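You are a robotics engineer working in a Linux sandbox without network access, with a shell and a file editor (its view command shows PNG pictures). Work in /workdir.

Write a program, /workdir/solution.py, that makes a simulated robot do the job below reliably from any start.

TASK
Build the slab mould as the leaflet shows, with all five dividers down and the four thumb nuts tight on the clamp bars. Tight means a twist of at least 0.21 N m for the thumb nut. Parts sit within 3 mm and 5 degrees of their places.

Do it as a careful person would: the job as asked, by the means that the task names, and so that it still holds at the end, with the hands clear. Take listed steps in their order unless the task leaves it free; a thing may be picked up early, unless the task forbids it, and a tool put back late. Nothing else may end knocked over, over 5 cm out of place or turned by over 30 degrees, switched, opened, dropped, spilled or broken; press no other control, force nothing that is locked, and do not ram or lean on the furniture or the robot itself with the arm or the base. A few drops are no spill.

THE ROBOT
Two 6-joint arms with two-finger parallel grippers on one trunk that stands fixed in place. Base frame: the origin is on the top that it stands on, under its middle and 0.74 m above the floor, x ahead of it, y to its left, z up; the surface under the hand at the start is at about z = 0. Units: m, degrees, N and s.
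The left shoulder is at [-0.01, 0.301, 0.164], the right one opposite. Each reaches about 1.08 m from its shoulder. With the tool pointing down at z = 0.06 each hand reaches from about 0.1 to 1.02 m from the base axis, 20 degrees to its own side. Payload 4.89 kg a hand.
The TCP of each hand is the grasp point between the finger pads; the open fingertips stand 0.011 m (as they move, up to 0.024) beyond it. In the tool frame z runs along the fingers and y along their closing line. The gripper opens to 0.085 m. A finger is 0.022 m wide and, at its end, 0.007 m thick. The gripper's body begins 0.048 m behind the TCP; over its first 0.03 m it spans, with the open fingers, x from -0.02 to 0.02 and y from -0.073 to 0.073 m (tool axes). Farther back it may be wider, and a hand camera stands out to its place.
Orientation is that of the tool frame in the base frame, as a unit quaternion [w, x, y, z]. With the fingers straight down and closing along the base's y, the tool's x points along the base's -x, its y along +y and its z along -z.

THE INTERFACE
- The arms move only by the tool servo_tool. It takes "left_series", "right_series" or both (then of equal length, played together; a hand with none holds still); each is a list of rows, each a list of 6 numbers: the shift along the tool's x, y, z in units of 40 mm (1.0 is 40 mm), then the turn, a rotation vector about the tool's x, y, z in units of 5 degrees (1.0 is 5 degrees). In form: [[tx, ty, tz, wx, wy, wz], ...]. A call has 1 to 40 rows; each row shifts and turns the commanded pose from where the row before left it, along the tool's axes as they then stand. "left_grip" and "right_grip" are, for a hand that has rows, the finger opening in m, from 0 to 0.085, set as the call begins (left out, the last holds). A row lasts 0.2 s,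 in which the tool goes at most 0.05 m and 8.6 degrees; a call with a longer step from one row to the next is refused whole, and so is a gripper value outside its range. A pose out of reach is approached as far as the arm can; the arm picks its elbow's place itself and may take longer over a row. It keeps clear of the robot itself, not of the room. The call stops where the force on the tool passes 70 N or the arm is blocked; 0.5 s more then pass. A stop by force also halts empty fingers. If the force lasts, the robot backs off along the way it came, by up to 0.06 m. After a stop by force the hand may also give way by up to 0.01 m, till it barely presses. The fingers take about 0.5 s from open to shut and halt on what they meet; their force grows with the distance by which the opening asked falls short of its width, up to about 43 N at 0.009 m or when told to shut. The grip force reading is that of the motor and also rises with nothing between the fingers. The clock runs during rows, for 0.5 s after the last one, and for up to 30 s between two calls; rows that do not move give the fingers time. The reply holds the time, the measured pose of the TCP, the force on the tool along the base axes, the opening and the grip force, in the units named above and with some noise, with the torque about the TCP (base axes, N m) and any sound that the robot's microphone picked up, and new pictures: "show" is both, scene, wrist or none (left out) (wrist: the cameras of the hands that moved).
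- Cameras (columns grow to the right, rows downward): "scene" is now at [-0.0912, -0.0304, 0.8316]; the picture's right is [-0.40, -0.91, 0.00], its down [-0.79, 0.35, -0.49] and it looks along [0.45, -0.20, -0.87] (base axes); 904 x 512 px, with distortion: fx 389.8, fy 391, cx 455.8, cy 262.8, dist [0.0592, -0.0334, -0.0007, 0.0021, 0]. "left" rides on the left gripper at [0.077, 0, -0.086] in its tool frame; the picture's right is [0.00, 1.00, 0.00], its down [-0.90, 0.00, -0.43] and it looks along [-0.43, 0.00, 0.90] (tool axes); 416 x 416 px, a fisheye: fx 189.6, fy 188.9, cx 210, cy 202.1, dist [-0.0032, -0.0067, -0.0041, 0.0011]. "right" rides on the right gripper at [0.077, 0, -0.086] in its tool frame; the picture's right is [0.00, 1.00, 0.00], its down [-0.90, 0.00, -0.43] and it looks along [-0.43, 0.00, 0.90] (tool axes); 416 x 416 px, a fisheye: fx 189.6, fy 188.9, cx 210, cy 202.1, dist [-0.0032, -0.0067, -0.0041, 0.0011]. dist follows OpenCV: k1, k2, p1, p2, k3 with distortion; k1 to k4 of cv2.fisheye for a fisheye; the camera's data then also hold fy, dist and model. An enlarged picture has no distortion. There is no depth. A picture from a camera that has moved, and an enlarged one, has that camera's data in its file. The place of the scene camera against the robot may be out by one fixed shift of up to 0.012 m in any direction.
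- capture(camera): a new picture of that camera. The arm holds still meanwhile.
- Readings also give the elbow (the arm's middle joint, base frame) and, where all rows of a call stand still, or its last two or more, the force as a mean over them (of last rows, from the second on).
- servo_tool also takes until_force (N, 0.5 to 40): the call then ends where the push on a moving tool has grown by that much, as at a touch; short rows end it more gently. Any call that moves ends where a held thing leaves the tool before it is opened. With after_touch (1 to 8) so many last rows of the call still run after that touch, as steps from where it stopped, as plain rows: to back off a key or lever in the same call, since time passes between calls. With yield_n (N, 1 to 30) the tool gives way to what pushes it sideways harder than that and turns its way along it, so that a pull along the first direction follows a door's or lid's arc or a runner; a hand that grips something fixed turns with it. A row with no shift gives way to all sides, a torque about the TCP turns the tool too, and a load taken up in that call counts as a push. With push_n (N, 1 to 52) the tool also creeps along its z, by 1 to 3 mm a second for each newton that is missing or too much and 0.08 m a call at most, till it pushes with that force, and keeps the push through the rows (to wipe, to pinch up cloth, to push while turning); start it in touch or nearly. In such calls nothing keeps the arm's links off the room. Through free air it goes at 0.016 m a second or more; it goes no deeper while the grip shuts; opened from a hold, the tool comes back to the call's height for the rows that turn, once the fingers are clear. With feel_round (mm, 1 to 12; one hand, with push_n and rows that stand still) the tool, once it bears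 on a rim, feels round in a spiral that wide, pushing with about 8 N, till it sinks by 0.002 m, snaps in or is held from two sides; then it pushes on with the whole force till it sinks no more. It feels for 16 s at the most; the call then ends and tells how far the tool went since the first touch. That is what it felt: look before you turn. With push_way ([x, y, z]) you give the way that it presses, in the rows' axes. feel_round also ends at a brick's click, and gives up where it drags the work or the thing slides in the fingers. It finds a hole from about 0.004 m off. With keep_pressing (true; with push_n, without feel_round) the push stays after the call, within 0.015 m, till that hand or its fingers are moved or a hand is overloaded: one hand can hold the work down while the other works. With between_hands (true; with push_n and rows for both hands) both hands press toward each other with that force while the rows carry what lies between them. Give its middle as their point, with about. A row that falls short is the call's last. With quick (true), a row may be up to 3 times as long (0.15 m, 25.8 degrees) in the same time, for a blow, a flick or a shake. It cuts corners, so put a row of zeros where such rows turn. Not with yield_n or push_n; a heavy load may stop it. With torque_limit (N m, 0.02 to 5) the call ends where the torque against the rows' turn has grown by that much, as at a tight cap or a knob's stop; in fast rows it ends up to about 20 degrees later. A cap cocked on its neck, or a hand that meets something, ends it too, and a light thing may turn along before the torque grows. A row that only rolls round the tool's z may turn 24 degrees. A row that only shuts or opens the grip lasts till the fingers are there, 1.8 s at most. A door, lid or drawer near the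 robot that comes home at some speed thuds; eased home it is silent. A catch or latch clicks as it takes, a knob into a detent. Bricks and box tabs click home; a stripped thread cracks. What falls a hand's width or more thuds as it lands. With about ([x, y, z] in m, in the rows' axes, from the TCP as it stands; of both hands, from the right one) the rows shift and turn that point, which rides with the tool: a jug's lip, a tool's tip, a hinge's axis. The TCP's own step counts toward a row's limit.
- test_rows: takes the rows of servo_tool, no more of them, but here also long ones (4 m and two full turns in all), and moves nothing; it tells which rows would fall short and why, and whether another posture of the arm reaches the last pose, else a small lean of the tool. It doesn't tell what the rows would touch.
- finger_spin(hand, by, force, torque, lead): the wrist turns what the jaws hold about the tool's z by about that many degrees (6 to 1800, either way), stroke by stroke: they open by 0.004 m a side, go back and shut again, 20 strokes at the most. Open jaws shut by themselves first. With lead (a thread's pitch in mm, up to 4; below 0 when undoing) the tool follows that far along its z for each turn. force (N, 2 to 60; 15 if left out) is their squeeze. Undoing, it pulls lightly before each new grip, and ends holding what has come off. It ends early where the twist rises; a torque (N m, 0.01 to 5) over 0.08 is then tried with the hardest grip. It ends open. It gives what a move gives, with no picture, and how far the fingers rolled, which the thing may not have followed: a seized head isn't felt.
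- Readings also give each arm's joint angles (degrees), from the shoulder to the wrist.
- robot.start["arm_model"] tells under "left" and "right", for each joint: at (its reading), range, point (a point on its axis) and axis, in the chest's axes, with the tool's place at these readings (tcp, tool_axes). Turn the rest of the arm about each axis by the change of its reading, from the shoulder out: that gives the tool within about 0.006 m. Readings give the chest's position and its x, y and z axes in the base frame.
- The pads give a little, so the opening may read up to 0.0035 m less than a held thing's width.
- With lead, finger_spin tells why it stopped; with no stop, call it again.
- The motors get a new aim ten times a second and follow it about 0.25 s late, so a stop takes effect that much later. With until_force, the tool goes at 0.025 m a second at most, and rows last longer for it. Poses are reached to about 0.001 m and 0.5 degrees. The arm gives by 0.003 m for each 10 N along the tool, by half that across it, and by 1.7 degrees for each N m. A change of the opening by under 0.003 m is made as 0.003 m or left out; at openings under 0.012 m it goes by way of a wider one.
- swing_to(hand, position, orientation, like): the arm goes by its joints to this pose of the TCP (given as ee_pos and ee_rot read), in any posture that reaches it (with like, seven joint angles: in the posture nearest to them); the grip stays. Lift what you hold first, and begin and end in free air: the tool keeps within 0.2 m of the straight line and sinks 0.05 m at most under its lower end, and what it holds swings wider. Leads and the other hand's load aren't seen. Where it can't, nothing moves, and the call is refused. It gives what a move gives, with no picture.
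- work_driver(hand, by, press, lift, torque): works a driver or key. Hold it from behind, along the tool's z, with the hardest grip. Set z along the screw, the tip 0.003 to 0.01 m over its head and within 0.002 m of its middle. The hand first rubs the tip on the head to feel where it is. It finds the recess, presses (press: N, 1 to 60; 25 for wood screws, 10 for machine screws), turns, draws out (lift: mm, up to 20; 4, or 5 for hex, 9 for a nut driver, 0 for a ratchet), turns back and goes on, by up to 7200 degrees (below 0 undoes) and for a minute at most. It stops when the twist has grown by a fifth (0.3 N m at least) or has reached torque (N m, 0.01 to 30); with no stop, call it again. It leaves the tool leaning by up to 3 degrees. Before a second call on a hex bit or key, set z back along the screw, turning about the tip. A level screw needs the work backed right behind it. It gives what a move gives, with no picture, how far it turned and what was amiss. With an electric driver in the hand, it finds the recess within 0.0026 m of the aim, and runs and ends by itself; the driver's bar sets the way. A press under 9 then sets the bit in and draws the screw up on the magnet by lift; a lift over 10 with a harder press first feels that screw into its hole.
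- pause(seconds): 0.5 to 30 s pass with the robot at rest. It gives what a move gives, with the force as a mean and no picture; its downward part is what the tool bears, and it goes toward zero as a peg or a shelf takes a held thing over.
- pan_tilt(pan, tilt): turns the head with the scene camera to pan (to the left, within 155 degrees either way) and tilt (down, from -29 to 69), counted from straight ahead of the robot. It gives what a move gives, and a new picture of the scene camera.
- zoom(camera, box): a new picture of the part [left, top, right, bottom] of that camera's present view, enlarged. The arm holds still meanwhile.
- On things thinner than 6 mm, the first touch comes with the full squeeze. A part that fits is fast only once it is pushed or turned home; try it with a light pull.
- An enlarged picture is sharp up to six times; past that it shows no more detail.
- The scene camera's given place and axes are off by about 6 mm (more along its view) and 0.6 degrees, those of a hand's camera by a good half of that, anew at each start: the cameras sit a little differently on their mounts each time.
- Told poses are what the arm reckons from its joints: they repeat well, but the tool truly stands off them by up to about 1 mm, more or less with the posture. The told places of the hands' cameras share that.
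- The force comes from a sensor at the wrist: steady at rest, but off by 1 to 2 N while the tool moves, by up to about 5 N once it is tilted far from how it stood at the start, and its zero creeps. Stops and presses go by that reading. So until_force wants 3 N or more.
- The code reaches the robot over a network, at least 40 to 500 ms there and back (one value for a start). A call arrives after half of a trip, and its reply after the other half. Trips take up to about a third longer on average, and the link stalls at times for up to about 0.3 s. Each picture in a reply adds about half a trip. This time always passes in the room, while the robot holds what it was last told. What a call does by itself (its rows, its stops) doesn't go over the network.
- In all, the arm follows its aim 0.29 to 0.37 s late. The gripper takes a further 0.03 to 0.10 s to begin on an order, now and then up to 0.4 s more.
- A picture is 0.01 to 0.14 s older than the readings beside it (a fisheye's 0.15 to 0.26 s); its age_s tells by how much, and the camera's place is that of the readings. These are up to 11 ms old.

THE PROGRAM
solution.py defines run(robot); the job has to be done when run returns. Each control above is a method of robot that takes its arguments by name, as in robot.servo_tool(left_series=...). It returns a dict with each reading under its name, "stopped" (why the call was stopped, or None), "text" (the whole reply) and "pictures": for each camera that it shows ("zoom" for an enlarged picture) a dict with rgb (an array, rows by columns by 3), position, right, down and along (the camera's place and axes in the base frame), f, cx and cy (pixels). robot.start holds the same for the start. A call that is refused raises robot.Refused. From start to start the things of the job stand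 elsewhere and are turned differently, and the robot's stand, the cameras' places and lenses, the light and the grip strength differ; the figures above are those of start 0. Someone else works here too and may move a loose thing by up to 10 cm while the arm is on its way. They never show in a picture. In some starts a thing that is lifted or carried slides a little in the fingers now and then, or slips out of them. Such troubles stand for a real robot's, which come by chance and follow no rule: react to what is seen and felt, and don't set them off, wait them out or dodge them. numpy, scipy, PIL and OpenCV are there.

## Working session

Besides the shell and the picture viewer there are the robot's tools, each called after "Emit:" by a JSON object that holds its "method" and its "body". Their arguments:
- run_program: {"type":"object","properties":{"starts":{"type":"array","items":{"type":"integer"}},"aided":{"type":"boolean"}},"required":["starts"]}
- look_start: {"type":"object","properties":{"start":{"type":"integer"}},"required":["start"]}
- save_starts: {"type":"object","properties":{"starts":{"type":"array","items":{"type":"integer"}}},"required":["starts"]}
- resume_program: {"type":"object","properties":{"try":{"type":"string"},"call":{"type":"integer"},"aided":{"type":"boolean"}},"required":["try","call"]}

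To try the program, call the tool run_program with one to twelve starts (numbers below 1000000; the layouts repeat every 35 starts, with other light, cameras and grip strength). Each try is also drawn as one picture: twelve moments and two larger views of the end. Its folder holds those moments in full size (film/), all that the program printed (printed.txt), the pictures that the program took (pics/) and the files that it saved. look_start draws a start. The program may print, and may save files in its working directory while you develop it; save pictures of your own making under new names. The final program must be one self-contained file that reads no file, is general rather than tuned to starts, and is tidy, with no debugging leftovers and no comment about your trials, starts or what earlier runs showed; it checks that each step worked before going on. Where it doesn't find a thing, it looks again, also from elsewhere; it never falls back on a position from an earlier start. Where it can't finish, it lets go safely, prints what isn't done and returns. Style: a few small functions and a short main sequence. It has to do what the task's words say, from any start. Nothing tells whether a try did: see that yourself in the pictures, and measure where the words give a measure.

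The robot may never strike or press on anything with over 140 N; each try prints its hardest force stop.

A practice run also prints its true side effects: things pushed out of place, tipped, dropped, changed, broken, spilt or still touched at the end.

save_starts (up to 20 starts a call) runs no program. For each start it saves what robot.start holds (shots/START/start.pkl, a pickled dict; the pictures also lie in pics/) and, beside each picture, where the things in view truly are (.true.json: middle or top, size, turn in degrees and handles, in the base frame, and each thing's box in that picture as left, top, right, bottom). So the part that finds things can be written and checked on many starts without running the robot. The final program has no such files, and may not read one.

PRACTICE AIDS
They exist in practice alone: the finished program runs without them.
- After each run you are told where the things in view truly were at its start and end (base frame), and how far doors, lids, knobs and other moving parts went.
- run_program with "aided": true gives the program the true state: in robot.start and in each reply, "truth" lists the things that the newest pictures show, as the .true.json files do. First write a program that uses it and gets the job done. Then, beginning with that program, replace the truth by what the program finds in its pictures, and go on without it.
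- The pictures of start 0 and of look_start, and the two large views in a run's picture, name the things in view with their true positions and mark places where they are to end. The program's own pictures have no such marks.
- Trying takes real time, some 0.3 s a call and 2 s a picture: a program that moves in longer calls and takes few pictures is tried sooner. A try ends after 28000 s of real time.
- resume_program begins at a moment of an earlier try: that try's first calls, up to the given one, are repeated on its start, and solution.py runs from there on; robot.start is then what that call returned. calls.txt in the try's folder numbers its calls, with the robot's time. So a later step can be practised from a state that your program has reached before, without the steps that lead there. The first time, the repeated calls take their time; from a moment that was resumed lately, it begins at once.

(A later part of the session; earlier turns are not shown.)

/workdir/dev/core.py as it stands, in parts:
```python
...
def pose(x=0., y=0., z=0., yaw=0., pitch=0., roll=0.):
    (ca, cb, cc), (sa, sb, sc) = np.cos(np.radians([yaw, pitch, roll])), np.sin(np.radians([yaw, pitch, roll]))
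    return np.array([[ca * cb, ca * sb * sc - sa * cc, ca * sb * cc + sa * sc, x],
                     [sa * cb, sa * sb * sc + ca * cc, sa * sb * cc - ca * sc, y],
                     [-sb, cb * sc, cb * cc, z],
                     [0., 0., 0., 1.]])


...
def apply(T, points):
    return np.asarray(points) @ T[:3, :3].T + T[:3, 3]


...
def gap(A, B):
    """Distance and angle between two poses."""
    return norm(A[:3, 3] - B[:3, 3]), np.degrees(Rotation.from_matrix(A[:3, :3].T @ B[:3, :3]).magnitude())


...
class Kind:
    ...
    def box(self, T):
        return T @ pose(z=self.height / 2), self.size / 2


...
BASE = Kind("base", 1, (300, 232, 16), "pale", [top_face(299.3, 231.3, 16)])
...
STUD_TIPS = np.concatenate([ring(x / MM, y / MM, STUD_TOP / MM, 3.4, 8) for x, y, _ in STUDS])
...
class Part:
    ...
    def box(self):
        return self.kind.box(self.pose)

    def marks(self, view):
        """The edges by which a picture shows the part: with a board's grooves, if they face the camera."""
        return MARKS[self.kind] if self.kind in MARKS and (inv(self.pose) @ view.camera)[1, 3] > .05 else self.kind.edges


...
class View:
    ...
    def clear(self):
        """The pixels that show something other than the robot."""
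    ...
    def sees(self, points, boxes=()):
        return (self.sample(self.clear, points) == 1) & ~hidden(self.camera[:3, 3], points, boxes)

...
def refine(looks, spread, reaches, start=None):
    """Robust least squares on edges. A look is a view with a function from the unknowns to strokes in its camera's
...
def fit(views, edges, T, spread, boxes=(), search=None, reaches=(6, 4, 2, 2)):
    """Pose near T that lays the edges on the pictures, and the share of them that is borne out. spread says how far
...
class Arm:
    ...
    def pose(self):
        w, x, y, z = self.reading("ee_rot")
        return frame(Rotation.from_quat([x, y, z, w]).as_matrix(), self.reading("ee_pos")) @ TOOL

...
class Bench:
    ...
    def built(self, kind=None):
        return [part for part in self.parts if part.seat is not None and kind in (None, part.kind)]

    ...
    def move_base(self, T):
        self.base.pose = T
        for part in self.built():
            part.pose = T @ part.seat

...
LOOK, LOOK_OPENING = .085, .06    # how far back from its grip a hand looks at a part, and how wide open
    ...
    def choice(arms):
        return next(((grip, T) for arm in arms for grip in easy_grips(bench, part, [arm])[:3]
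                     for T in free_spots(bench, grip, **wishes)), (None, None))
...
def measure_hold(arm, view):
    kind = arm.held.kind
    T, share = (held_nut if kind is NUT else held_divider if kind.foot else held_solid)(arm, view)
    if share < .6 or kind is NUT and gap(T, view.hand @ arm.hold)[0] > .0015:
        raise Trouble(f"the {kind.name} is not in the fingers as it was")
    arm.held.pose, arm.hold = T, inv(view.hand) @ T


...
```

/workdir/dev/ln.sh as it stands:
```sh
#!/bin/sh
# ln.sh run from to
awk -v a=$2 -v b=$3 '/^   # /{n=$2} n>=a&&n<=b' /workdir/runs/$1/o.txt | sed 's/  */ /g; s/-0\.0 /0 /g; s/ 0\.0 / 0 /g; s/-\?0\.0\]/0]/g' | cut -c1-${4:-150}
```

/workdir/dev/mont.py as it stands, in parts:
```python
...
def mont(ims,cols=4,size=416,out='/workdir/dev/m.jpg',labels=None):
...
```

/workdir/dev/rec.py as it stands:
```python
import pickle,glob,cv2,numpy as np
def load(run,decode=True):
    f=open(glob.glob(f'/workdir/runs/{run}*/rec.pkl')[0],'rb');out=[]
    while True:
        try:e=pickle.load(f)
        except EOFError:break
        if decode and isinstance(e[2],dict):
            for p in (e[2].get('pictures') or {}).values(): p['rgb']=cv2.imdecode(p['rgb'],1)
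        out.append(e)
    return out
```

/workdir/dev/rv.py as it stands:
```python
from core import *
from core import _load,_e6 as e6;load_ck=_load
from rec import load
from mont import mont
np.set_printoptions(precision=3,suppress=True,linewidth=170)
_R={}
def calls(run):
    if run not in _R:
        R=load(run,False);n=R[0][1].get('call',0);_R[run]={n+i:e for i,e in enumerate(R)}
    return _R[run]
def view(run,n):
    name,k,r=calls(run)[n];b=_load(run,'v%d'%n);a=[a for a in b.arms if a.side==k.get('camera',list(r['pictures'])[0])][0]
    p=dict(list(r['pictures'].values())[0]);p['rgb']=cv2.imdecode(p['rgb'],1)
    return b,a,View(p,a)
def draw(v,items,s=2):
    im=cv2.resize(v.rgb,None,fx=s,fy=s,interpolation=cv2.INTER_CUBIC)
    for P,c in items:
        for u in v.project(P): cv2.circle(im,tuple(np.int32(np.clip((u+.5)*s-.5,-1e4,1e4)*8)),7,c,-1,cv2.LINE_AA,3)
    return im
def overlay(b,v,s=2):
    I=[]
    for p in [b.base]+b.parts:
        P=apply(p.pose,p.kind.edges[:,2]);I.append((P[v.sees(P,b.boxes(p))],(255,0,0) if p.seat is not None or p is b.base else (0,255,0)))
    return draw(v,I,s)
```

```bash
cd /workdir; cat dev/sm.py; python3 dev/sm.py 041; ls runs/041_start17; tail -2 runs/041_*/o.txt | grep -v "^$" | cut -c1-200
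```

```text
import sys,glob,re
for pat in sys.argv[1:]:
  for d in sorted(glob.glob(f'/workdir/runs/{pat}' + ('' if 'start' in pat else '*'))):
    print('##',d.split('/')[-1]);n=0;line=[];kind=None
    for l in open(d+'/o.txt'):
        m=re.match(r'\s+# (\d+)',l)
        if m:
            n=int(m[1]);s=re.search(r'STOP (.*?)( EXTRA|$)',l.rstrip());x=re.search(r'EXTRA (.*)',l)
            if s and not s[1].startswith(('touch','it sank','the twist at the wrist rose to')): line.append(f'#{n} STOP {s[1][:45]};')
            if x and not re.match(r"\{'(fingers rolled': [\d.]+, 'strokes': \d+\}|the \w+ tool went since)",x[1]): line.append(f'#{n} {x[1][:110]};')
            if 'REFUSED' in l: line.append(l.strip()[:150])
        elif l.startswith('====='):
            k=l.split()[1][:2];line.append(('\n ' if k!=kind and len(' '.join(line).split('\n')[-1])>80 else '')+f'{k}@{l.split()[4]}');kind=k
        elif l.startswith('CHAOS'): line.append('\n  CHAOS@%d'%n)
        elif l.strip().startswith('TRUE'): line.append('t'+l.split()[-1])
        elif 'no free way' in l: line.append('nw') if line[-1:]!=['nw'] else 0
        elif l.startswith('!!'): line.append(f'!{n} '+l[11:].strip()[:60]+';')
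        elif re.match(r'> (slide|set_down|look_round|put_aside|wiggle|recover|hand_over|drag_clear)',l): line.append(f'[{l.split()[1]}@{n}]')
        elif l.startswith(('END','Not done','Done')) or 'Error' in l: line.append(l.strip())
    print(' ',*line)
## 041_start17
  si@0 [look_round@0] si@33 si@59 en@89 en@116 lo@144 lo@182 cr@220 cr@248 cr@276 cl@304 cl@331 
 th@362 !367 a thumb nut has moved; th@368 !370 no grip on a thumb nut; th@371 th@399 th@428 [set_down@436] th@443 th@472 [set_down@481] th@488 
 ba@t Done. All boards, dividers and bars are down, and the four thumb nuts are tight. END t 1574.0 cpu 97
## 041_start18
  si@0 [look_round@0] si@34 si@63 [slide@63] si@75 en@105 en@132 lo@160 lo@198 cr@236 [wiggle@253] cr@266 cr@294 
 cl@322 cl@350 th@376 th@405 th@432 th@464 ba@t Done. All boards, dividers and bars are down, and the four thumb nuts are tight. END t 1606.7 cpu 69
## 041_start19
  si@0 [look_round@0] si@33 si@63 en@91 en@118 lo@148 !160 a long divider is not where it was seen; lo@160 lo@196 [look_round@196] lo@219 
 cr@257 [wiggle@274] cr@287 !291 a cross divider is not where it was seen; cr@291 [wiggle@308] cr@321 [look_round@321] cr@346 
 cl@374 cl@400 th@428 th@455 th@482 !495 the thumb nut is not in the fingers as it was; th@496 [put_aside@496] [set_down@496] th@503 !514 the thumb nut is not in the fingers as it was; th@515 [put_aside@515] [set_down@515] th@522 th@549 [set_down@557] th@564 
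 ba@t Done. All boards, dividers and bars are down, and the four thumb nuts are tight. END t 1687.3 cpu 138
## 041_start24
  si@0 [look_round@0] si@33 si@59 en@86 en@112 lo@140 !154 a long divider is not where it was seen; lo@154 lo@193 [look_round@193] lo@219 
 cr@259 cr@289 cr@319 cl@347 cl@373 [wiggle@388] [wiggle@390] th@403 th@432 th@460 th@487 !499 the mould is not where it was; th@500 [put_aside@500] [set_down@500] th@507 
 ba@t Done. All boards, dividers and bars are down, and the four thumb nuts are tight. END t 1690.1 cpu 104
## 041_start28
  si@0 [look_round@0] si@33 si@59 en@85 [wiggle@101] en@114 lo@142 lo@181 [wiggle@207] 
 cr@220 cr@250 [wiggle@267] cr@280 cl@310 cl@337 [set_down@345] cl@352 th@378 th@405 th@432 th@461 
 ba@t Done. All boards, dividers and bars are down, and the four thumb nuts are tight. END t 1534.8 cpu 80
## 041_start29
  si@0 [look_round@0] si@33 !38 the fingers met something beside a side board; si@39 si@67 
 en@96 en@123 lo@150 [wiggle@176] [wiggle@178] lo@191 cr@227 [wiggle@244] [wiggle@246] [wiggle@252] cr@262 cr@290 !294 a cross divider is not where it was seen; cr@294 [look_round@294] cr@316 
 cl@344 cl@372 [set_down@380] cl@387 th@413 th@442 th@472 th@499 ba@t Done. All boards, dividers and bars are down, and the four thumb nuts are tight. END t 1615.8 cpu 84
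## 041_start30
  si@0 [look_round@0] si@31 si@60 [slide@60] si@72 en@98 en@125 lo@152 [wiggle@177] lo@190 
 cr@228 cr@256 cr@286 cl@316 cl@343 th@373 th@400 th@429 th@458 !469 the mould is not where it was; th@470 [put_aside@470] [set_down@470] th@477 !491 the mould is not where it was; th@492 [put_aside@492] [set_down@492] th@499 !513 the mould is not where it was; th@514 [put_aside@514] [set_down@514] th@521 !533 the mould is not where it was; th@534 [put_aside@534] [set_down@534] th@541 !553 the mould is not where it was; th@554 [put_aside@554] [set_down@554] th@561 !575 the mould is not where it was; th@576 [put_aside@576] [set_down@576] th@583 !595 the mould is not where it was; th@596 [put_aside@596] [set_down@596] th@603 !617 the mould is not where it was; th@618 [put_aside@618] [set_down@618] th@625 !637 the mould is not where it was; th@638 [put_aside@638] [set_down@638] th@645 !657 the mould is not where it was; th@658 [put_aside@658] [set_down@658] th@665 !677 the mould is not where it was; th@678 [put_aside@678] [set_down@678] th@685 !697 the mould is not where it was; th@698 [put_aside@698] [set_down@698] th@705 
 ba@t Done. All boards, dividers and bars are down, and the four thumb nuts are tight. END t 1878.2 cpu 114
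## 041_start31
  si@0 [look_round@0] si@29 si@55 en@84 [slide@84] en@97 en@126 [slide@126] en@139 lo@166 lo@204 
 cr@243 [wiggle@260] cr@273 cr@301 cl@329 [wiggle@346] cl@359 th@387 th@418 th@445 th@473 [set_down@481] th@488 
 ba@t Done. All boards, dividers and bars are down, and the four thumb nuts are tight. END t 1577.2 cpu 96
## 041_start33
  si@0 [look_round@0] si@33 si@59 en@85 en@114 lo@144 [wiggle@169] lo@182 cr@218 cr@246 [wiggle@265] cr@278 
 cl@308 cl@335 [set_down@343] cl@350 th@380 th@408 th@438 th@466 [set_down@474] th@481 
 ba@t Done. All boards, dividers and bars are down, and the four thumb nuts are tight. END t 1556.6 cpu 89
## 041_start60
  si@0 [look_round@0] si@33 si@59 en@86 en@112 lo@141 lo@181 [wiggle@212] cr@222 [wiggle@239] cr@252 cr@284 [wiggle@303] 
 cl@316 [wiggle@335] cl@348 th@374 th@403 th@432 th@460 ba@t Done. All boards, dividers and bars are down, and the four thumb nuts are tight. END t 1458.3 cpu 62
## 041_start91
  si@0 [look_round@0] nw si@23 nw si@51 nw [slide@51] si@63 en@97 en@124 lo@151 lo@190 
 cr@226 cr@256 cr@284 cl@316 cl@342 th@370 th@398 th@425 th@452 [slide@452] th@464 [set_down@472] th@479 
 ba@t nw Done. All boards, dividers and bars are down, and the four thumb nuts are tight. END t 1669.7 cpu 166
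## 041_start96
  si@0 [look_round@0] si@31 si@59 !65 a thumb nut has moved; si@66 [set_down@75] si@82 [slide@82] si@95 !108 the side board is not in the fingers as it was; si@109 [put_aside@109] [set_down@109] si@116 
 en@144 en@173 lo@201 [slide@201] lo@213 lo@249 cr@287 cr@315 [wiggle@332] cr@345 
 cl@373 [look_round@373] cl@397 [wiggle@418] cl@428 th@456 nw th@456 nw th@456 nw th@456 th@483 th@511 [slide@511] th@524 [slide@524] th@536 [slide@536] th@548 [slide@548] th@560 th@590 
 ba@t Done. All boards, dividers and bars are down, and the four thumb nuts are tight. END t 2048.1 cpu 583
calls.txt
ck.pkl
film
film.png
o.txt
pics
printed.txt
rec.pkl
solution.pytail: option used in invalid context -- 2
```

```bash
cd /workdir; dev/ln.sh 041_start30 455 492 | cut -c1-220; grep -n "mould 0" runs/041_start30/o.txt | awk '{print $3}' | tr '\n' ' '; cd dev; cat > t1.py <<'E'
from rv import *
ims=[]
for run,n in (('041_start30',469),('041_start30',491),('041_start24',499),('041_start30',717)):
    try:
        b,a,v=view(run,n);ims.append(overlay(b,v))
    except Exception as e: print(run,n,e)
mont(ims)
E
python3 t1.py; cat mont.py
```

```text
 # 455 t1238 L 1 until_force=8 [196.2 -206.7 118.9 | -102.6 -0.7 0.2] F 0.3 0.2 1.7 M -0.01 0.03 -0.01 w0.0 STOP touch 
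 # 456 t1239 L 1 [196.2 -206.7 118.9 | -102.5 -0.8 0.1] F 0.54 0.16 1.3 M -0.01 0.06 0 w0.0 
excess 0.0
 # 457 t1240 L 3 grip=0.06 [197.1 -206.6 184.0 | -102.6 -0.8 0.1] F 0.4 -0.2 0.1 M 0.03 0.06 -0.02 w60.4 
 # 458 t1241 L 1 LOOK [197.1 -206.6 183.8 | -102.6 -0.6 0.1] F 0.42 -0.26 -0.01 M 0.04 0.04 -0.03 w60.4 
 mould 0.85 [267.0 -67.2 0 | 23.3 0 0] s1(-0.3 0 0.6) s0(0.1 -0.3 0.3) e0(0 0.4 -0.5) e1(0.6 -0.2 -0.0) l1(0 0.3 0.3) l0(0.0 -0.6 0.3)
===== thumb nut call 458 t 1241.3 cpu 67
> inspect grip 0.1 left thumb nut[519.7 389.1 0 | 0 0.0 0] hand[0.0 0 29.0 | 15.0 0 0] o44
 # 459 t1246 L 19 grip=0.06 [518.6 389.7 114.2 | 15.2 0.3 0.2] F 0.5 0.3 0.7 M -0.05 0.05 0 w60.4 
 # 460 t1247 L 1 LOOK [518.5 389.6 114.0 | 15.2 0.2 0.3] F 0.46 0.13 0.79 M -0.01 0.05 0 w60.4 
 confirm thumb nut[524.8 389.3 0 | 0 0.0 0] 0.90
> take grip 0.1 left thumb nut[524.8 389.3 0 | 0 0.0 0] hand[0.0 0 29.0 | 15.0 0 0] o44
 # 461 t1249 L 2 grip=0.044 [523.3 389.1 68.9 | 15.1 0.1 0.2] F 0.2 -0.2 0.7 M 0.03 0.01 0.01 w44.5 
 # 462 t1251 L 1 until_force=6 [523.5 389.5 28.9 | 15.1 0.1 0.2] F 0.5 -0.4 1.0 M 0.07 0.06 0 w44.5 
 # 463 t1252 L 1 LOOK [523.4 389.4 28.8 | 15.1 0.1 0.2] F 0.57 -0.33 0.99 M 0.07 0.07 -0.02 w44.5 
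 confirm thumb nut[524.9 389.2 0 | 0 0.0 0] 1.00
 # 464 t1254 L 1 grip=0.0 [523.4 389.4 28.9 | 15.1 0.1 0.2] F 0.57 -0.36 1.11 M 0.06 0.07 -0.02 w29.6 
 # 465 t1255 L 1 LOOK [523.4 389.4 28.9 | 15.1 0.1 0.2] F 0.56 -0.35 1.11 M 0.04 0.09 -0.01 w29.6 
 # 466 t1259 L 2 until_force=12 [523.7 389.1 113.6 | 15.1 0.1 0.2] F 0.5 -0.4 -0.2 M 0.03 0.05 -0.03 w29.6 
> build_in plan 0.6 slot1 turn280 grip 0.1 left thumb nut[524.9 389.2 0 | 0 0.0 0] hand[0.0 0 29.0 | 15.0 0 0] o44
 # 467 t1263 L 16 [113.8 -23.7 154.4 | -56.7 0.1 -0.2] F 0.9 0 0.3 M 0 0.1 -0.02 w29.6 
 # 468 t1264 L 1 [146.9 -2.2 137.0 | -56.6 0.1 -0.2] F 0.2 -0.2 0.3 M 0.02 0.01 0 w29.6 
 # 469 t1265 L 1 LOOK [146.9 -2.3 137.0 | -56.6 0.1 -0.2] F 0.22 -0.18 0.41 M 0.04 0.01 0 w29.6 
 hold [0.7 0.3 -28.8 | 0 0.0 0] 0.83
 mould 0.70 [267.0 -67.2 0 | 23.3 0 0] s1(-0.3 0 0.6) s0(0.1 -0.3 0.3) e0(0 0.4 -0.5) e1(0.6 -0.2 -0.0) l1(0 0.3 0.3) l0(0.0 -0.6 0.3)
 mould 0.67 [267.0 -67.2 0 | 23.3 0 0] s1(-0.3 0 0.6) s0(0.1 -0.3 0.3) e0(0 0.4 -0.5) e1(0.6 -0.2 -0.0) l1(0 0.3 0.3) l0(0.0 -0.6 0.3)
!! TROUBLE the mould is not where it was
> back_off
 # 470 t1268 L 1 until_force=15 [147.0 -2.0 153.9 | -56.6 0.1 -0.2] F 0.2 -0.5 -0.2 M 0.07 0.04 0 w29.6 
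===== thumb nut call 470 t 1268.2 cpu 70
> put_aside grip 0.1 left thumb nut[147.4 -2.6 108.2 | -56.7 0.2 -0.2] hand[0.0 0 29.0 | 15.0 0 0] o44
> set_down grip 0.1 left thumb nut[147.5 -1.8 39.6 | -56.7 0 0] hand[0.0 0 29.0 | 15.0 0 0] o44 [150.0 100.0 0 | -56.7 0 0]
 # 471 t1271 L 5 [149.8 99.6 154.8 | -56.6 0.1 -0.2] F 0.6 -0.6 0.3 M 0.1 0.07 -0.01 w29.6 
 # 472 t1272 L 2 [149.2 100.2 79.2 | -56.6 0.1 -0.2] F 0.1 -0.5 0.3 M 0.07 0.01 0 w29.6 
 # 473 t1276 L 2 until_force=8 [149.5 99.8 28.4 | -56.6 0.1 -0.2] F 0.4 -0.5 1.4 M 0.05 -0.02 0.01 w29.6 STOP touch 
 # 474 t1276 L 1 LOOK [149.5 99.8 28.4 | -56.6 0.1 -0.2] F 0.42 -0.18 0.68 M 0.04 0.02 0.01 w29.6 
 # 475 t1278 L 1 grip=0.044 [149.4 99.8 28.3 | -56.6 0.1 -0.2] F 0.4 -0.16 0.69 M 0.04 0.02 0.02 w44.5 
 # 476 t1279 L 1 [149.7 99.5 73.5 | -56.6 0 -0.3] F 0.8 -0.5 0 M 0.07 0.11 -0.04 w44.5 
 # 477 t1280 L 1 grip=0.06 [149.3 99.9 113.7 | -56.6 0.1 -0.2] F 0.5 -0.1 0.1 M 0.03 0.09 -0.02 w60.4 
===== thumb nut call 477 t 1280.4 cpu 71
> inspect grip 0.1 left thumb nut[150.0 100.0 0 | -56.7 0 0] hand[0.0 0 29.0 | 0 0.0 0] o44
 # 478 t1282 L 2 grip=0.06 [149.5 99.8 114.6 | -56.6 0.1 -0.2] F 0.4 -0.2 0.7 M 0.03 0.06 -0.01 w60.4 
 # 479 t1283 L 1 LOOK [149.6 99.7 114.6 | -56.6 0.1 -0.2] F 0.49 -0.18 0.87 M 0.03 0.07 -0.01 w60.4 
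 confirm thumb nut[149.6 99.4 0 | 0 0.0 0] 0.75
 confirm thumb nut[149.6 99.4 0 | 0 0.0 0] 0.75
 # 480 t1285 L 4 grip=0.085 [149.7 99.5 248.5 | -56.6 0 -0.3] F 0.7 -0.2 0 M 0.03 0.08 -0.02 w85.1 
 # 481 t1286 L 1 LOOK [149.7 99.5 249.1 | -56.6 0.1 -0.2] F 0.75 -0.17 0.12 M 0.01 0.11 -0.05 w85.1 
 confirm thumb nut[148.7 100.3 0 | 0 0.0 0] 0.88
> take grip 0.1 left thumb nut[148.7 100.3 0 | 0 0.0 0] hand[0.0 0 29.0 | -45.0 0 0] o44
 # 482 t1288 L 4 [147.6 100.6 114.7 | -44.9 0.3 -0.2] F 0.2 -0.2 0.4 M 0 0.03 0 w85.1 
 # 483 t1289 L 2 grip=0.044 [148.2 100.2 69.2 | -44.9 0.2 -0.2] F 0.6 -0.3 0.9 M 0.05 0.1 -0.02 w44.1 
 # 484 t1291 L 1 until_force=6 [148.4 100.4 29.4 | -44.9 0.2 -0.2] F 0.6 -0.1 1.1 M 0.02 0.09 0 w44.1 
 # 485 t1292 L 1 LOOK [148.4 100.4 29.5 | -44.9 0.2 -0.2] F 0.7 -0.11 0.99 M 0.03 0.11 0 w44.1 
 confirm thumb nut[150.1 99.3 0 | 0 0.0 0] 0.93
 # 486 t1294 L 1 grip=0.0 [148.4 100.4 29.5 | -44.9 0.2 -0.2] F 0.69 -0.12 1.05 M 0.01 0.09 0.01 w30.0 
 # 487 t1295 L 1 LOOK [148.4 100.4 29.5 | -44.9 0.2 -0.2] F 0.7 -0.11 1.01 M 0.01 0.05 0 w30.0 
 # 488 t1299 L 2 until_force=12 [148.0 100.3 114.1 | -44.9 0.2 -0.2] F 0.5 -0.6 -0.3 M 0.08 0.07 -0.01 w30.0 
> build_in plan 0.5 slot1 turn280 grip 0.1 left thumb nut[150.1 99.3 0 | 0 0.0 0] hand[0.0 0 29.0 | -45.0 0 0] o44
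 # 489 t1301 L 5 [113.5 -23.8 154.6 | -56.6 0.3 0] F 0.5 -0.1 0.2 M 0.02 0.09 -0.01 w30.0 
 # 490 t1302 L 1 [146.7 -1.8 137.4 | -56.6 0.1 -0.1] F 0.3 -0.1 0.4 M 0 0.01 0 w30.0 
 # 491 t1303 L 1 LOOK [147.0 -2.0 137.6 | -56.6 0 0] F 0.15 -0.36 0.39 M 0.05 0.01 0 w30.0 
 hold [1.7 0.2 -29.5 | 0 0 0] 0.83
 mould 0.65 [267.0 -67.2 0 | 23.3 0 0] s1(-0.3 0 0.6) s0(0.1 -0.3 0.3) e0(0 0.4 -0.5) e1(0.6 -0.2 -0.0) l1(0 0.3 0.3) l0(0.0 -0.6 0.3)
 mould 0.65 [267.0 -67.2 0 | 23.3 0 0] s1(-0.3 0 0.6) s0(0.1 -0.3 0.3) e0(0 0.4 -0.5) e1(0.6 -0.2 -0.0) l1(0 0.3 0.3) l0(0.0 -0.6 0.3)
!! TROUBLE the mould is not where it was
> back_off
 # 492 t1306 L 1 until_force=15 [146.7 -1.8 154.3 | -56.6 0.1 -0.1] F 0.6 -0.3 -0.6 M 0.05 0.09 -0.02 w30.0 
===== thumb nut call 492 t 1305.8 cpu 74
> put_aside grip 0.1 left thumb nut[148.0 -3.3 108.1 | -56.6 0.1 0] hand[0.0 0 29.0 | -45.0 0 0] o44
> set_down grip 0.1 left thumb nut[147.0 -1.6 40.4 | -56.7 0 0] hand[0.0 0 29.0 | -45.0 0 0] o44 [150.0 100.0 0 | -56.7 0 0]
0.97 0.93 0.94 0.98 0.91 0.97 0.90 0.89 0.92 0.94 0.91 0.90 0.89 0.90 0.91 0.92 0.90 0.90 0.90 0.90 0.92 0.85 0.89 0.90 0.92 0.94 0.94 0.91 0.95 0.93 0.95 0.92 0.85 0.85 0.70 0.67 0.65 0.65 0.66 0.64 0.70 0.71 0.69 0.70 0.72 0.72 0.70 0.71 0.71 0.71 0.72 0.71 0.70 0.70 0.74 0.73 0.72 0.71 0.75 0.75 0.77 0.77 import sys,pickle,cv2,numpy as np
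def mont(ims,cols=4,size=416,out='/workdir/dev/m.jpg',labels=None):
    T=[]
    for i,im in enumerate(ims):
        s=size/max(im.shape[:2]); im=cv2.resize(im,None,fx=s,fy=s,interpolation=cv2.INTER_AREA if s<1 else cv2.INTER_CUBIC) if abs(s-1)>1e-6 else im.copy()
        if im.ndim==2: im=np.dstack([im]*3)
        c=np.zeros((size,size,3),np.uint8);c[:im.shape[0],:im.shape[1]]=im[:size,:size]
        cv2.putText(c,str(labels[i] if labels is not None else i),(3,16),0,.5,(255,0,0),2);T.append(c)
    while len(T)%cols:T.append(np.zeros_like(T[0]))
    cv2.imwrite(out,np.vstack([np.hstack(T[i:i+cols]) for i in range(0,len(T),cols)])[...,::-1],[cv2.IMWRITE_JPEG_QUALITY,92])
if __name__=='__main__':
    import glob
    run=glob.glob(f'/workdir/runs/{sys.argv[1]}*')[0]
    idx=eval(sys.argv[2]); cols=int(sys.argv[3]) if len(sys.argv)>3 else 4; size=int(sys.argv[4]) if len(sys.argv)>4 else 416
    idx=[i for i in idx if glob.glob(f'{run}/pics/{i:03d}_*.png')]
    mont([cv2.imread(glob.glob(f'{run}/pics/{i:03d}_*.png')[0])[...,::-1] for i in idx],cols,size,labels=list(idx))
```

View /workdir/dev/m.jpg

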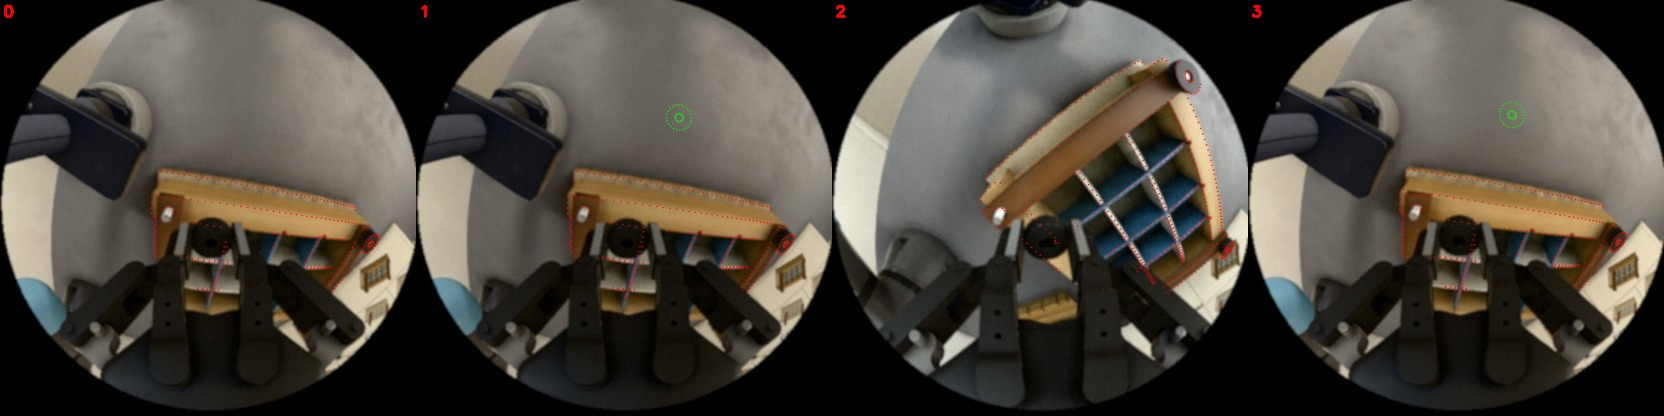

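```bash
cd /workdir; dev/ln.sh 041_start24 497 500 | cut -c1-200; cd dev; cat > t1.py <<'E'
from rv import *
import core
ims=[]
for run,n in (('041_start30',469),('041_start24',499)):
    b,a,v=view(run,n)
    measure_hold(a,v)
    edges = np.concatenate([BASE.edges, STUD_TIPS] + [apply(part.seat, part.marks(v)) for part in b.built()])
    boxes=b.boxes()+[a.held.box]
    T=b.base.pose
    shown=edges[v.sees(apply(T,edges[:,2]),boxes)]
    names=['x','y','z','yaw']
    x,good=refine([(v,lambda x:apply(inv(v.camera)@T@pose(**dict(zip(names,x))),shown))],[.005,.005,.0005,2],(6,4,2,2))
    print(x,good.mean(),len(good))
    P=apply(T@pose(*x),shown[:,2])
    ims.append(draw(v,[(P[good],(0,255,0)),(P[~good],(255,0,0))],2))
mont(ims,2,832)
E
python3 t1.py; grep -h "mould 0" ../runs/041_*/o.txt | awk '{print $2}' | sort | uniq -c | tr '\n' ';'
```

```text
 # 497 t1459 L 16 [116.5 -192.0 151.6 | -55.0 0 0.2] F 0.5 -0.1 0.2 M 0 0.07 0.04 w30.0 
 # 498 t1460 L 1 [149.6 -168.5 134.4 | -54.9 0 0] F 0.4 -0.1 -0.1 M -0.02 0.05 0.05 w30.0 
 # 499 t1461 L 1 LOOK [149.4 -168.7 134.4 | -55.0 0.1 0.1] F -0.01 -0.29 -0.21 M 0.01 -0.01 0.05 w30.0 
 hold [1.2 0.2 -28.1 | 0 0 0] 0.79
 mould 0.76 [263.8 -128.8 0 | -14.2 0 0] s1(-0.6 -0.4 0.3) s0(-0.6 0 0.2) e1(0.5 -0.4 0.3) e0(0.2 -0.7 0.3) l0(0 -0.1 -0.0) l1(0.0 0.5 -0.0)
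 mould 0.75 [263.7 -128.7 0 | -14.2 0 0] s1(-0.8 -0.4 0.3) s0(-0.6 -0.2 0.1) e1(0.5 -0.4 0.3) e0(0.2 -0.7 0.3) l0(0 -0.1 -0.0) l1(0.0 0.5 -0.1)
 mould 0.74 [263.7 -128.7 0 | -14.2 0 0] s1(-0.9 -0.3 0.3) s0(-0.6 -0.3 0.1) e1(0.5 -0.4 0.3) e0(0.2 -0.7 0.3) l0(0 -0.1 -0.0) l1(0 0.4 -0.2)
 mould 0.75 [263.7 -128.6 0 | -14.2 0 0] s1(-1.0 -0.4 0.3) s0(-0.6 -0.4 0.0) e1(0.5 -0.4 0.3) e0(0.2 -0.7 0.3) l0(0 -0.1 -0.0) l1(0 0.3 -0.2)
!! TROUBLE the mould is not where it was
> back_off
 # 500 t1465 L 1 until_force=15 [149.3 -168.5 153.3 | -55.0 0.1 0.1] F -0.1 0.3 -0.4 M -0.06 0 0.03 w30.0 
===== thumb nut call 500 t 1465.0 cpu 101
> put_aside grip 0.1 left thumb nut[150.3 -169.6 106.3 | -54.9 0 0] hand[0.0 0 29.0 | -15.0 0 0] o44
> set_down grip 0.1 left thumb nut[149.4 -168.6 39.1 | -54.9 0 0] hand[0.0 0 29.0 | -15.0 0 0] o44 [200.0 -300.0 0 | -90.0 0 0]
[0.001 0.001 0.    0.072] 0.7120253164556962 316
[-0.     0.001  0.     0.354] 0.7578397212543554 574
      1 0.50;      2 0.64;      2 0.65;      1 0.66;      1 0.67;      1 0.69;      6 0.70;      6 0.71;      4 0.72;      1 0.73;      3 0.74;      6 0.75;      1 0.76;      4 0.77;      1 0.78;      1 0.80;      2 0.81;      3 0.82;      2 0.83;      3 0.84;      7 0.85;      8 0.86;      9 0.87;     10 0.88;     21 0.89;     37 0.90;     22 0.91;     32 0.92;     32 0.93;     63 0.94;     53 0.95;     71 0.96;     38 0.97;     12 0.98;      5 0.99;
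```

View /workdir/dev/m.jpg

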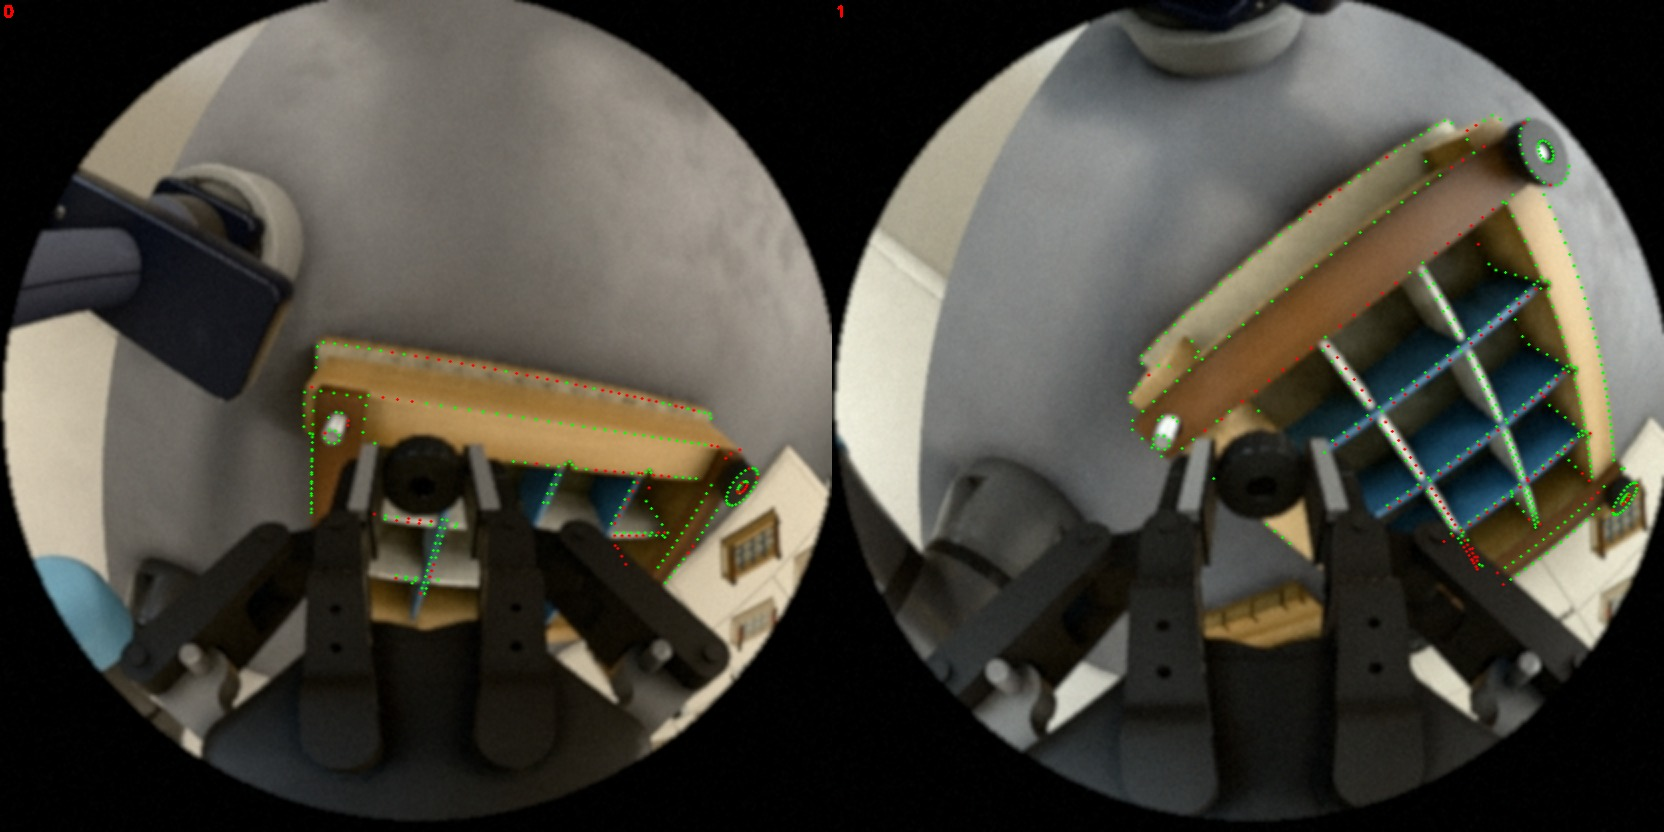

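```bash
cd /workdir/dev; cat > t2.py <<'E'
from rv import *
import re,glob,rv
rng=np.random.default_rng(0);out=[]
for d in sorted(glob.glob('/workdir/runs/041_*'))[::2]:
    run=d.split('/')[-1];ns=[];n=0
    for l in open(d+'/o.txt'):
        m=re.match(r'\s+# (\d+) t.*LOOK',l)
        if m:n=int(m[1])
        if l.strip().startswith('mould') and n not in ns: ns.append(n)
    for n in ns[:34]:
        for k in range(4):
            b,a,v=view(run,n);T=b.base.pose
            boxes=[a.held.kind.box(v.hand@a.hold)] if a.held else []
            r=[.006,.012,.03,.06][k];t=rng.choice([0,90,180,270])+rng.normal()*15
            b.move_base(T@pose(yaw=t)@pose(r)@pose(yaw=-t));S=b.base.pose
            edges = np.concatenate([BASE.edges, STUD_TIPS] + [apply(part.seat, part.marks(v)) for part in b.built()])
            F,s=fit([v],edges,S,dict(x=.005,y=.005,z=.0005,yaw=2),b.boxes()+boxes)
            G,g=fit([v],edges,S,dict(x=.005,y=.005,z=.0005,yaw=2),b.boxes()+boxes,dict(x=.012,y=.012,yaw=3.6))
            out.append((k,len(b.built()),s,gap(F,T)[0],gap(F,S)[0],g,gap(G,T)[0],gap(G,S)[0]))
    rv._R.clear()
o=np.array(out);np.save('t2.npy',o)
for k in range(4):
    q=o[o[:,0]==k];w=q[:,3]>.003;w2=q[:,6]>.003
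    print(k,len(q),'wrong',w.sum(),np.percentile(q[w,2],[50,90,97,100]),'search wrong',w2.sum(),np.percentile(q[w2,5],[50,90,97,100]) if w2.any() else '', 'wrong&unmoved',np.sort(q[w2&(q[:,7]<.003),5])[-5:])
E
time python3 t2.py
```

```text
0 204 wrong 24 [0.71  0.79  0.854 0.96 ] search wrong 1 [0.96 0.96 0.96 0.96] wrong&unmoved []
1 204 wrong 200 [0.591 0.682 0.738 0.801] search wrong 1 [0.963 0.963 0.963 0.963] wrong&unmoved []
2 204 wrong 204 [0.474 0.599 0.638 0.741] search wrong 204 [0.562 0.641 0.672 0.739] wrong&unmoved [0.517 0.579 0.636 0.644 0.722]
3 204 wrong 204 [0.393 0.595 0.662 0.75 ] search wrong 204 [0.47  0.65  0.735 0.807] wrong&unmoved [0.549 0.611 0.62  0.62  0.736]
real	1m25.126s
user	2m37.080s
sys	0m4.139s
```

```bash
cd /workdir; dev/ln.sh 041_start19 155 160 | cut -c1-170; dev/ln.sh 041_start19 287 291 | cut -c1-170;dev/ln.sh 041_start24 149 154 | cut -c1-170; dev/ln.sh 041_start29 290 294 | cut -c1-170; cd dev; cat > t1.py <<'E'
from rv import *
ims=[]
for run,ns in (('041_start19',(158,160,289,291)),('041_start24',(152,154)),('041_start29',(292,294))):
  for n in ns:
    try:
        b,a,v=view(run,n);ims.append(overlay(b,v))
    except Exception as e: print(run,n,e)
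mont(ims,4,500)
E
python3 t1.py
```

```text
 # 155 zoom {'1.50 times; it has an f, cx and cy of its own': ''}
 # 156 zoom {'0.97 times; it has an f, cx and cy of its own': ''}
> inspect grip 0.5 right long divider[312.1 -260.7 6.0 | 0.6 0 0] hand[0.0 0 47.0 | 0 0.0 0] o17
 # 157 t286 R 7 grip=0.06 [311.8 -261.6 137.6 | 0.6 0 0.2] F -1.1 0 -0.2 M 0 -0.15 0.02 w60.0 
 # 158 t287 R 1 LOOK [311.8 -261.5 137.6 | 0.7 -0.1 0.1] F -0.98 -0.03 -0.12 M 0.02 -0.12 0.02 w60.0 
 confirm long divider[315.2 -288.1 6.0 | 0.9 0 0] 0.94
 confirm cross divider[316.1 -384.1 6.0 | 1.1 0 0] 0.54
 confirm cross divider[316.4 -354.2 6.0 | 0.7 0 0] 0.98
 # 159 t290 R 4 grip=0.085 [311.7 -261.5 272.1 | 0.7 -0.2 0.2] F -0.9 0 -0.9 M -0.02 -0.12 0 w84.8 
 # 160 t291 R 1 LOOK [311.6 -261.5 272.6 | 0.7 -0.1 0.1] F -0.88 -0.07 -0.92 M 0 -0.12 0 w84.8 
 confirm long divider[315.1 -290.8 6.0 | 0.9 0 0] 0.84
 confirm cross divider[315.9 -390.1 6.0 | 1.0 0 0] 0.98
 confirm cross divider[315.8 -357.7 6.0 | 1.1 0 0] 0.88
 confirm cross divider[314.0 -325.5 6.0 | 0.7 0 0] 0.77
 confirm cross divider[315.5 -323.9 6.0 | 1.3 0 0] 0.92
!! TROUBLE a long divider is not where it was seen
> back_off
===== long divider call 160 t 290.8 cpu 46
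> survey end board
 # 287 t503 R 1 LOOK [328.7 -114.5 148.4 | -1.0 0.2 0.1] F -1.15 -0.68 -0.89 M 0.07 -0.16 -0.02 w60.0 
 mould 0.87 [329.9 -60.3 0 | 88.9 0 0] s1(-0.6 -0.5 0.0) s0(1.5 -0.2 0.0) e1(-0.9 -0.5 0.2) e0(0.1 0.9 0.3) l1(0.0 0.6 -0.1) l0(0.0 -0.2 -0.1)
===== cross divider call 287 t 503.1 cpu 80
> inspect grip 0.5 right cross divider[313.5 -326.0 6.0 | 0.5 0 0] hand[0.0 0 47.0 | 0 0.0 0] o17
 # 288 t506 R 8 grip=0.06 [313.0 -325.8 138.1 | 0.5 -0.3 0.2] F -0.9 -0.4 -0.4 M 0.05 -0.11 0.02 w60.0 
 # 289 t507 R 1 LOOK [312.9 -325.7 138.0 | 0.5 -0.3 0.2] F -1.12 -0.58 -0.1 M 0.09 -0.14 0.02 w60.0 
 confirm cross divider[315.9 -354.5 6.0 | 1.0 0 0] 0.96
 confirm clamp bar[315.4 -455.3 0 | 0.4 0 0] 0.98
 confirm cross divider[315.4 -321.6 6.0 | 0.9 0 0] 0.69
 # 290 t509 R 4 grip=0.085 [313.5 -326.2 272.1 | 0.3 -0.2 0.1] F -1.2 -0.6 -0.6 M 0.09 -0.16 0 w85.3 
 # 291 t510 R 1 LOOK [313.7 -326.2 272.3 | 0.3 -0.1 0.2] F -1.07 -0.76 -0.85 M 0.09 -0.16 0 w85.3 
 confirm cross divider[315.9 -354.5 6.0 | 1.0 0 0] 0.71
 confirm cross divider[314.9 -350.4 6.0 | 1.1 0 0] 0.75
 confirm clamp bar[314.7 -455.6 0 | 0.4 0 0] 0.98
!! TROUBLE a cross divider is not where it was seen
> back_off
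===== cross divider call 291 t 510.3 cpu 82
> inspect grip 0.5 right cross divider[314.9 -350.4 6.0 | 1.1 0 0] hand[0.0 0 47.0 | 0 0.0 0] o17
 # 149 zoom {'1.05 times; it has an f, cx and cy of its own': ''}
> inspect grip 0.6 left long divider[340.2 -354.8 6.0 | -20.7 0 0] hand[0.0 0 47.0 | 0 0.0 0] o17
 # 150 t313 R 10 [252.0 -190.4 619.8 | 30.1 -0.6 0.3] F -0.8 -0.8 0.1 M 0.12 -0.11 -0.02 w85.2 
 # 151 t316 L 13 grip=0.06 [340.1 -354.2 137.9 | -20.6 -0.1 0] F 0.3 0.1 0.7 M -0.02 0.05 0.04 w59.5 
 # 152 t318 L 1 LOOK [340.3 -354.2 137.7 | -20.6 -0.1 -0.1] F 0.22 -0.03 0.72 M -0.01 0.02 0.03 w59.5 
 confirm long divider[330.5 -382.9 6.0 | -20.3 0 0] 0.95
 confirm cross divider[305.4 -444.0 6.0 | -19.8 0 0] 0.60
 confirm cross divider[308.7 -445.6 6.0 | -20.3 0 0] 0.83
 confirm cross divider[318.9 -414.1 6.0 | -20.7 0 0] 0.95
 confirm cross divider[294.3 -473.7 6.0 | -20.5 0 0] 0.77
 confirm cross divider[296.1 -475.8 6.0 | -21.1 0 0] 0.85
 confirm long divider[341.8 -351.6 6.0 | -20.3 0 0] 0.75
 # 153 t322 L 4 grip=0.085 [340.0 -355.0 272.8 | -20.6 -0.2 -0.1] F -0.1 0.2 -0.1 M -0.04 -0.01 0.02 w85.2 
 # 154 t323 L 1 LOOK [340.1 -354.9 272.5 | -20.6 -0.1 -0.1] F -0.33 0.16 0.32 M -0.03 -0.05 0.01 w85.2 
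 confirm long divider[328.8 -385.9 6.0 | -20.1 0 0] 0.81
 confirm cross divider[305.4 -448.1 6.0 | -20.3 0 0] 0.81
 confirm cross divider[319.6 -417.2 6.0 | -21.0 0 0] 0.81
 confirm cross divider[294.7 -477.7 6.0 | -21.0 0 0] 0.87
 confirm long divider[339.9 -355.7 6.0 | -20.3 0 0] 0.67
!! TROUBLE a long divider is not where it was seen
> back_off
===== long divider call 154 t 322.7 cpu 46
> survey end board
 # 290 t555 R 1 LOOK [290.3 -26.1 148.4 | 91.0 -0.2 0.1] F -0.16 -0.09 -0.65 M 0.03 -0.02 -0.01 w59.7 
 mould 0.94 [293.4 -23.8 0 | 1.1 0 0] s0(0.2 -0.4 0.1) s1(-0.1 -0.3 0.2) e0(1.9 -0.3 -0.3) e1(-1.6 0.6 -0.1) l1(0.0 -0.4 0.1) l0(0.0 -1.4 0.1)
===== cross divider call 290 t 554.6 cpu 52
> inspect grip 0.5 right cross divider[362.4 -302.4 6.0 | -20.9 0 0] hand[0.0 0 47.0 | 0 0.0 0] o17
 # 291 t559 R 16 grip=0.06 [362.1 -302.6 138.1 | -21.1 0 -0.1] F -0.4 0 0.1 M 0.03 -0.04 0 w59.7 
 # 292 t560 R 1 LOOK [362.2 -302.4 138.1 | -21.1 0 -0.1] F -0.44 -0.04 0.15 M 0.03 -0.04 -0.01 w59.7 
 confirm thumb nut[180.4 -194.1 0 | 0 0.0 0] 0.97
 # 293 t563 R 4 grip=0.085 [361.7 -302.6 273.2 | -21.1 -0.1 -0.1] F 0 -0.1 -0.5 M 0.02 0.01 -0.01 w85.0 
 # 294 t564 R 1 LOOK [361.9 -302.6 273.0 | -21.1 0 -0.1] F -0.22 -0.14 -0.56 M 0.04 0.01 -0.01 w85.0 
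 confirm thumb nut[179.8 -194.4 0 | 0 0.0 0] 1.00
 confirm cross divider[359.9 -307.9 6.0 | -21.0 0 0] 0.63
!! TROUBLE a cross divider is not where it was seen
> back_off
===== cross divider call 294 t 564.0 cpu 54
> look_round
```

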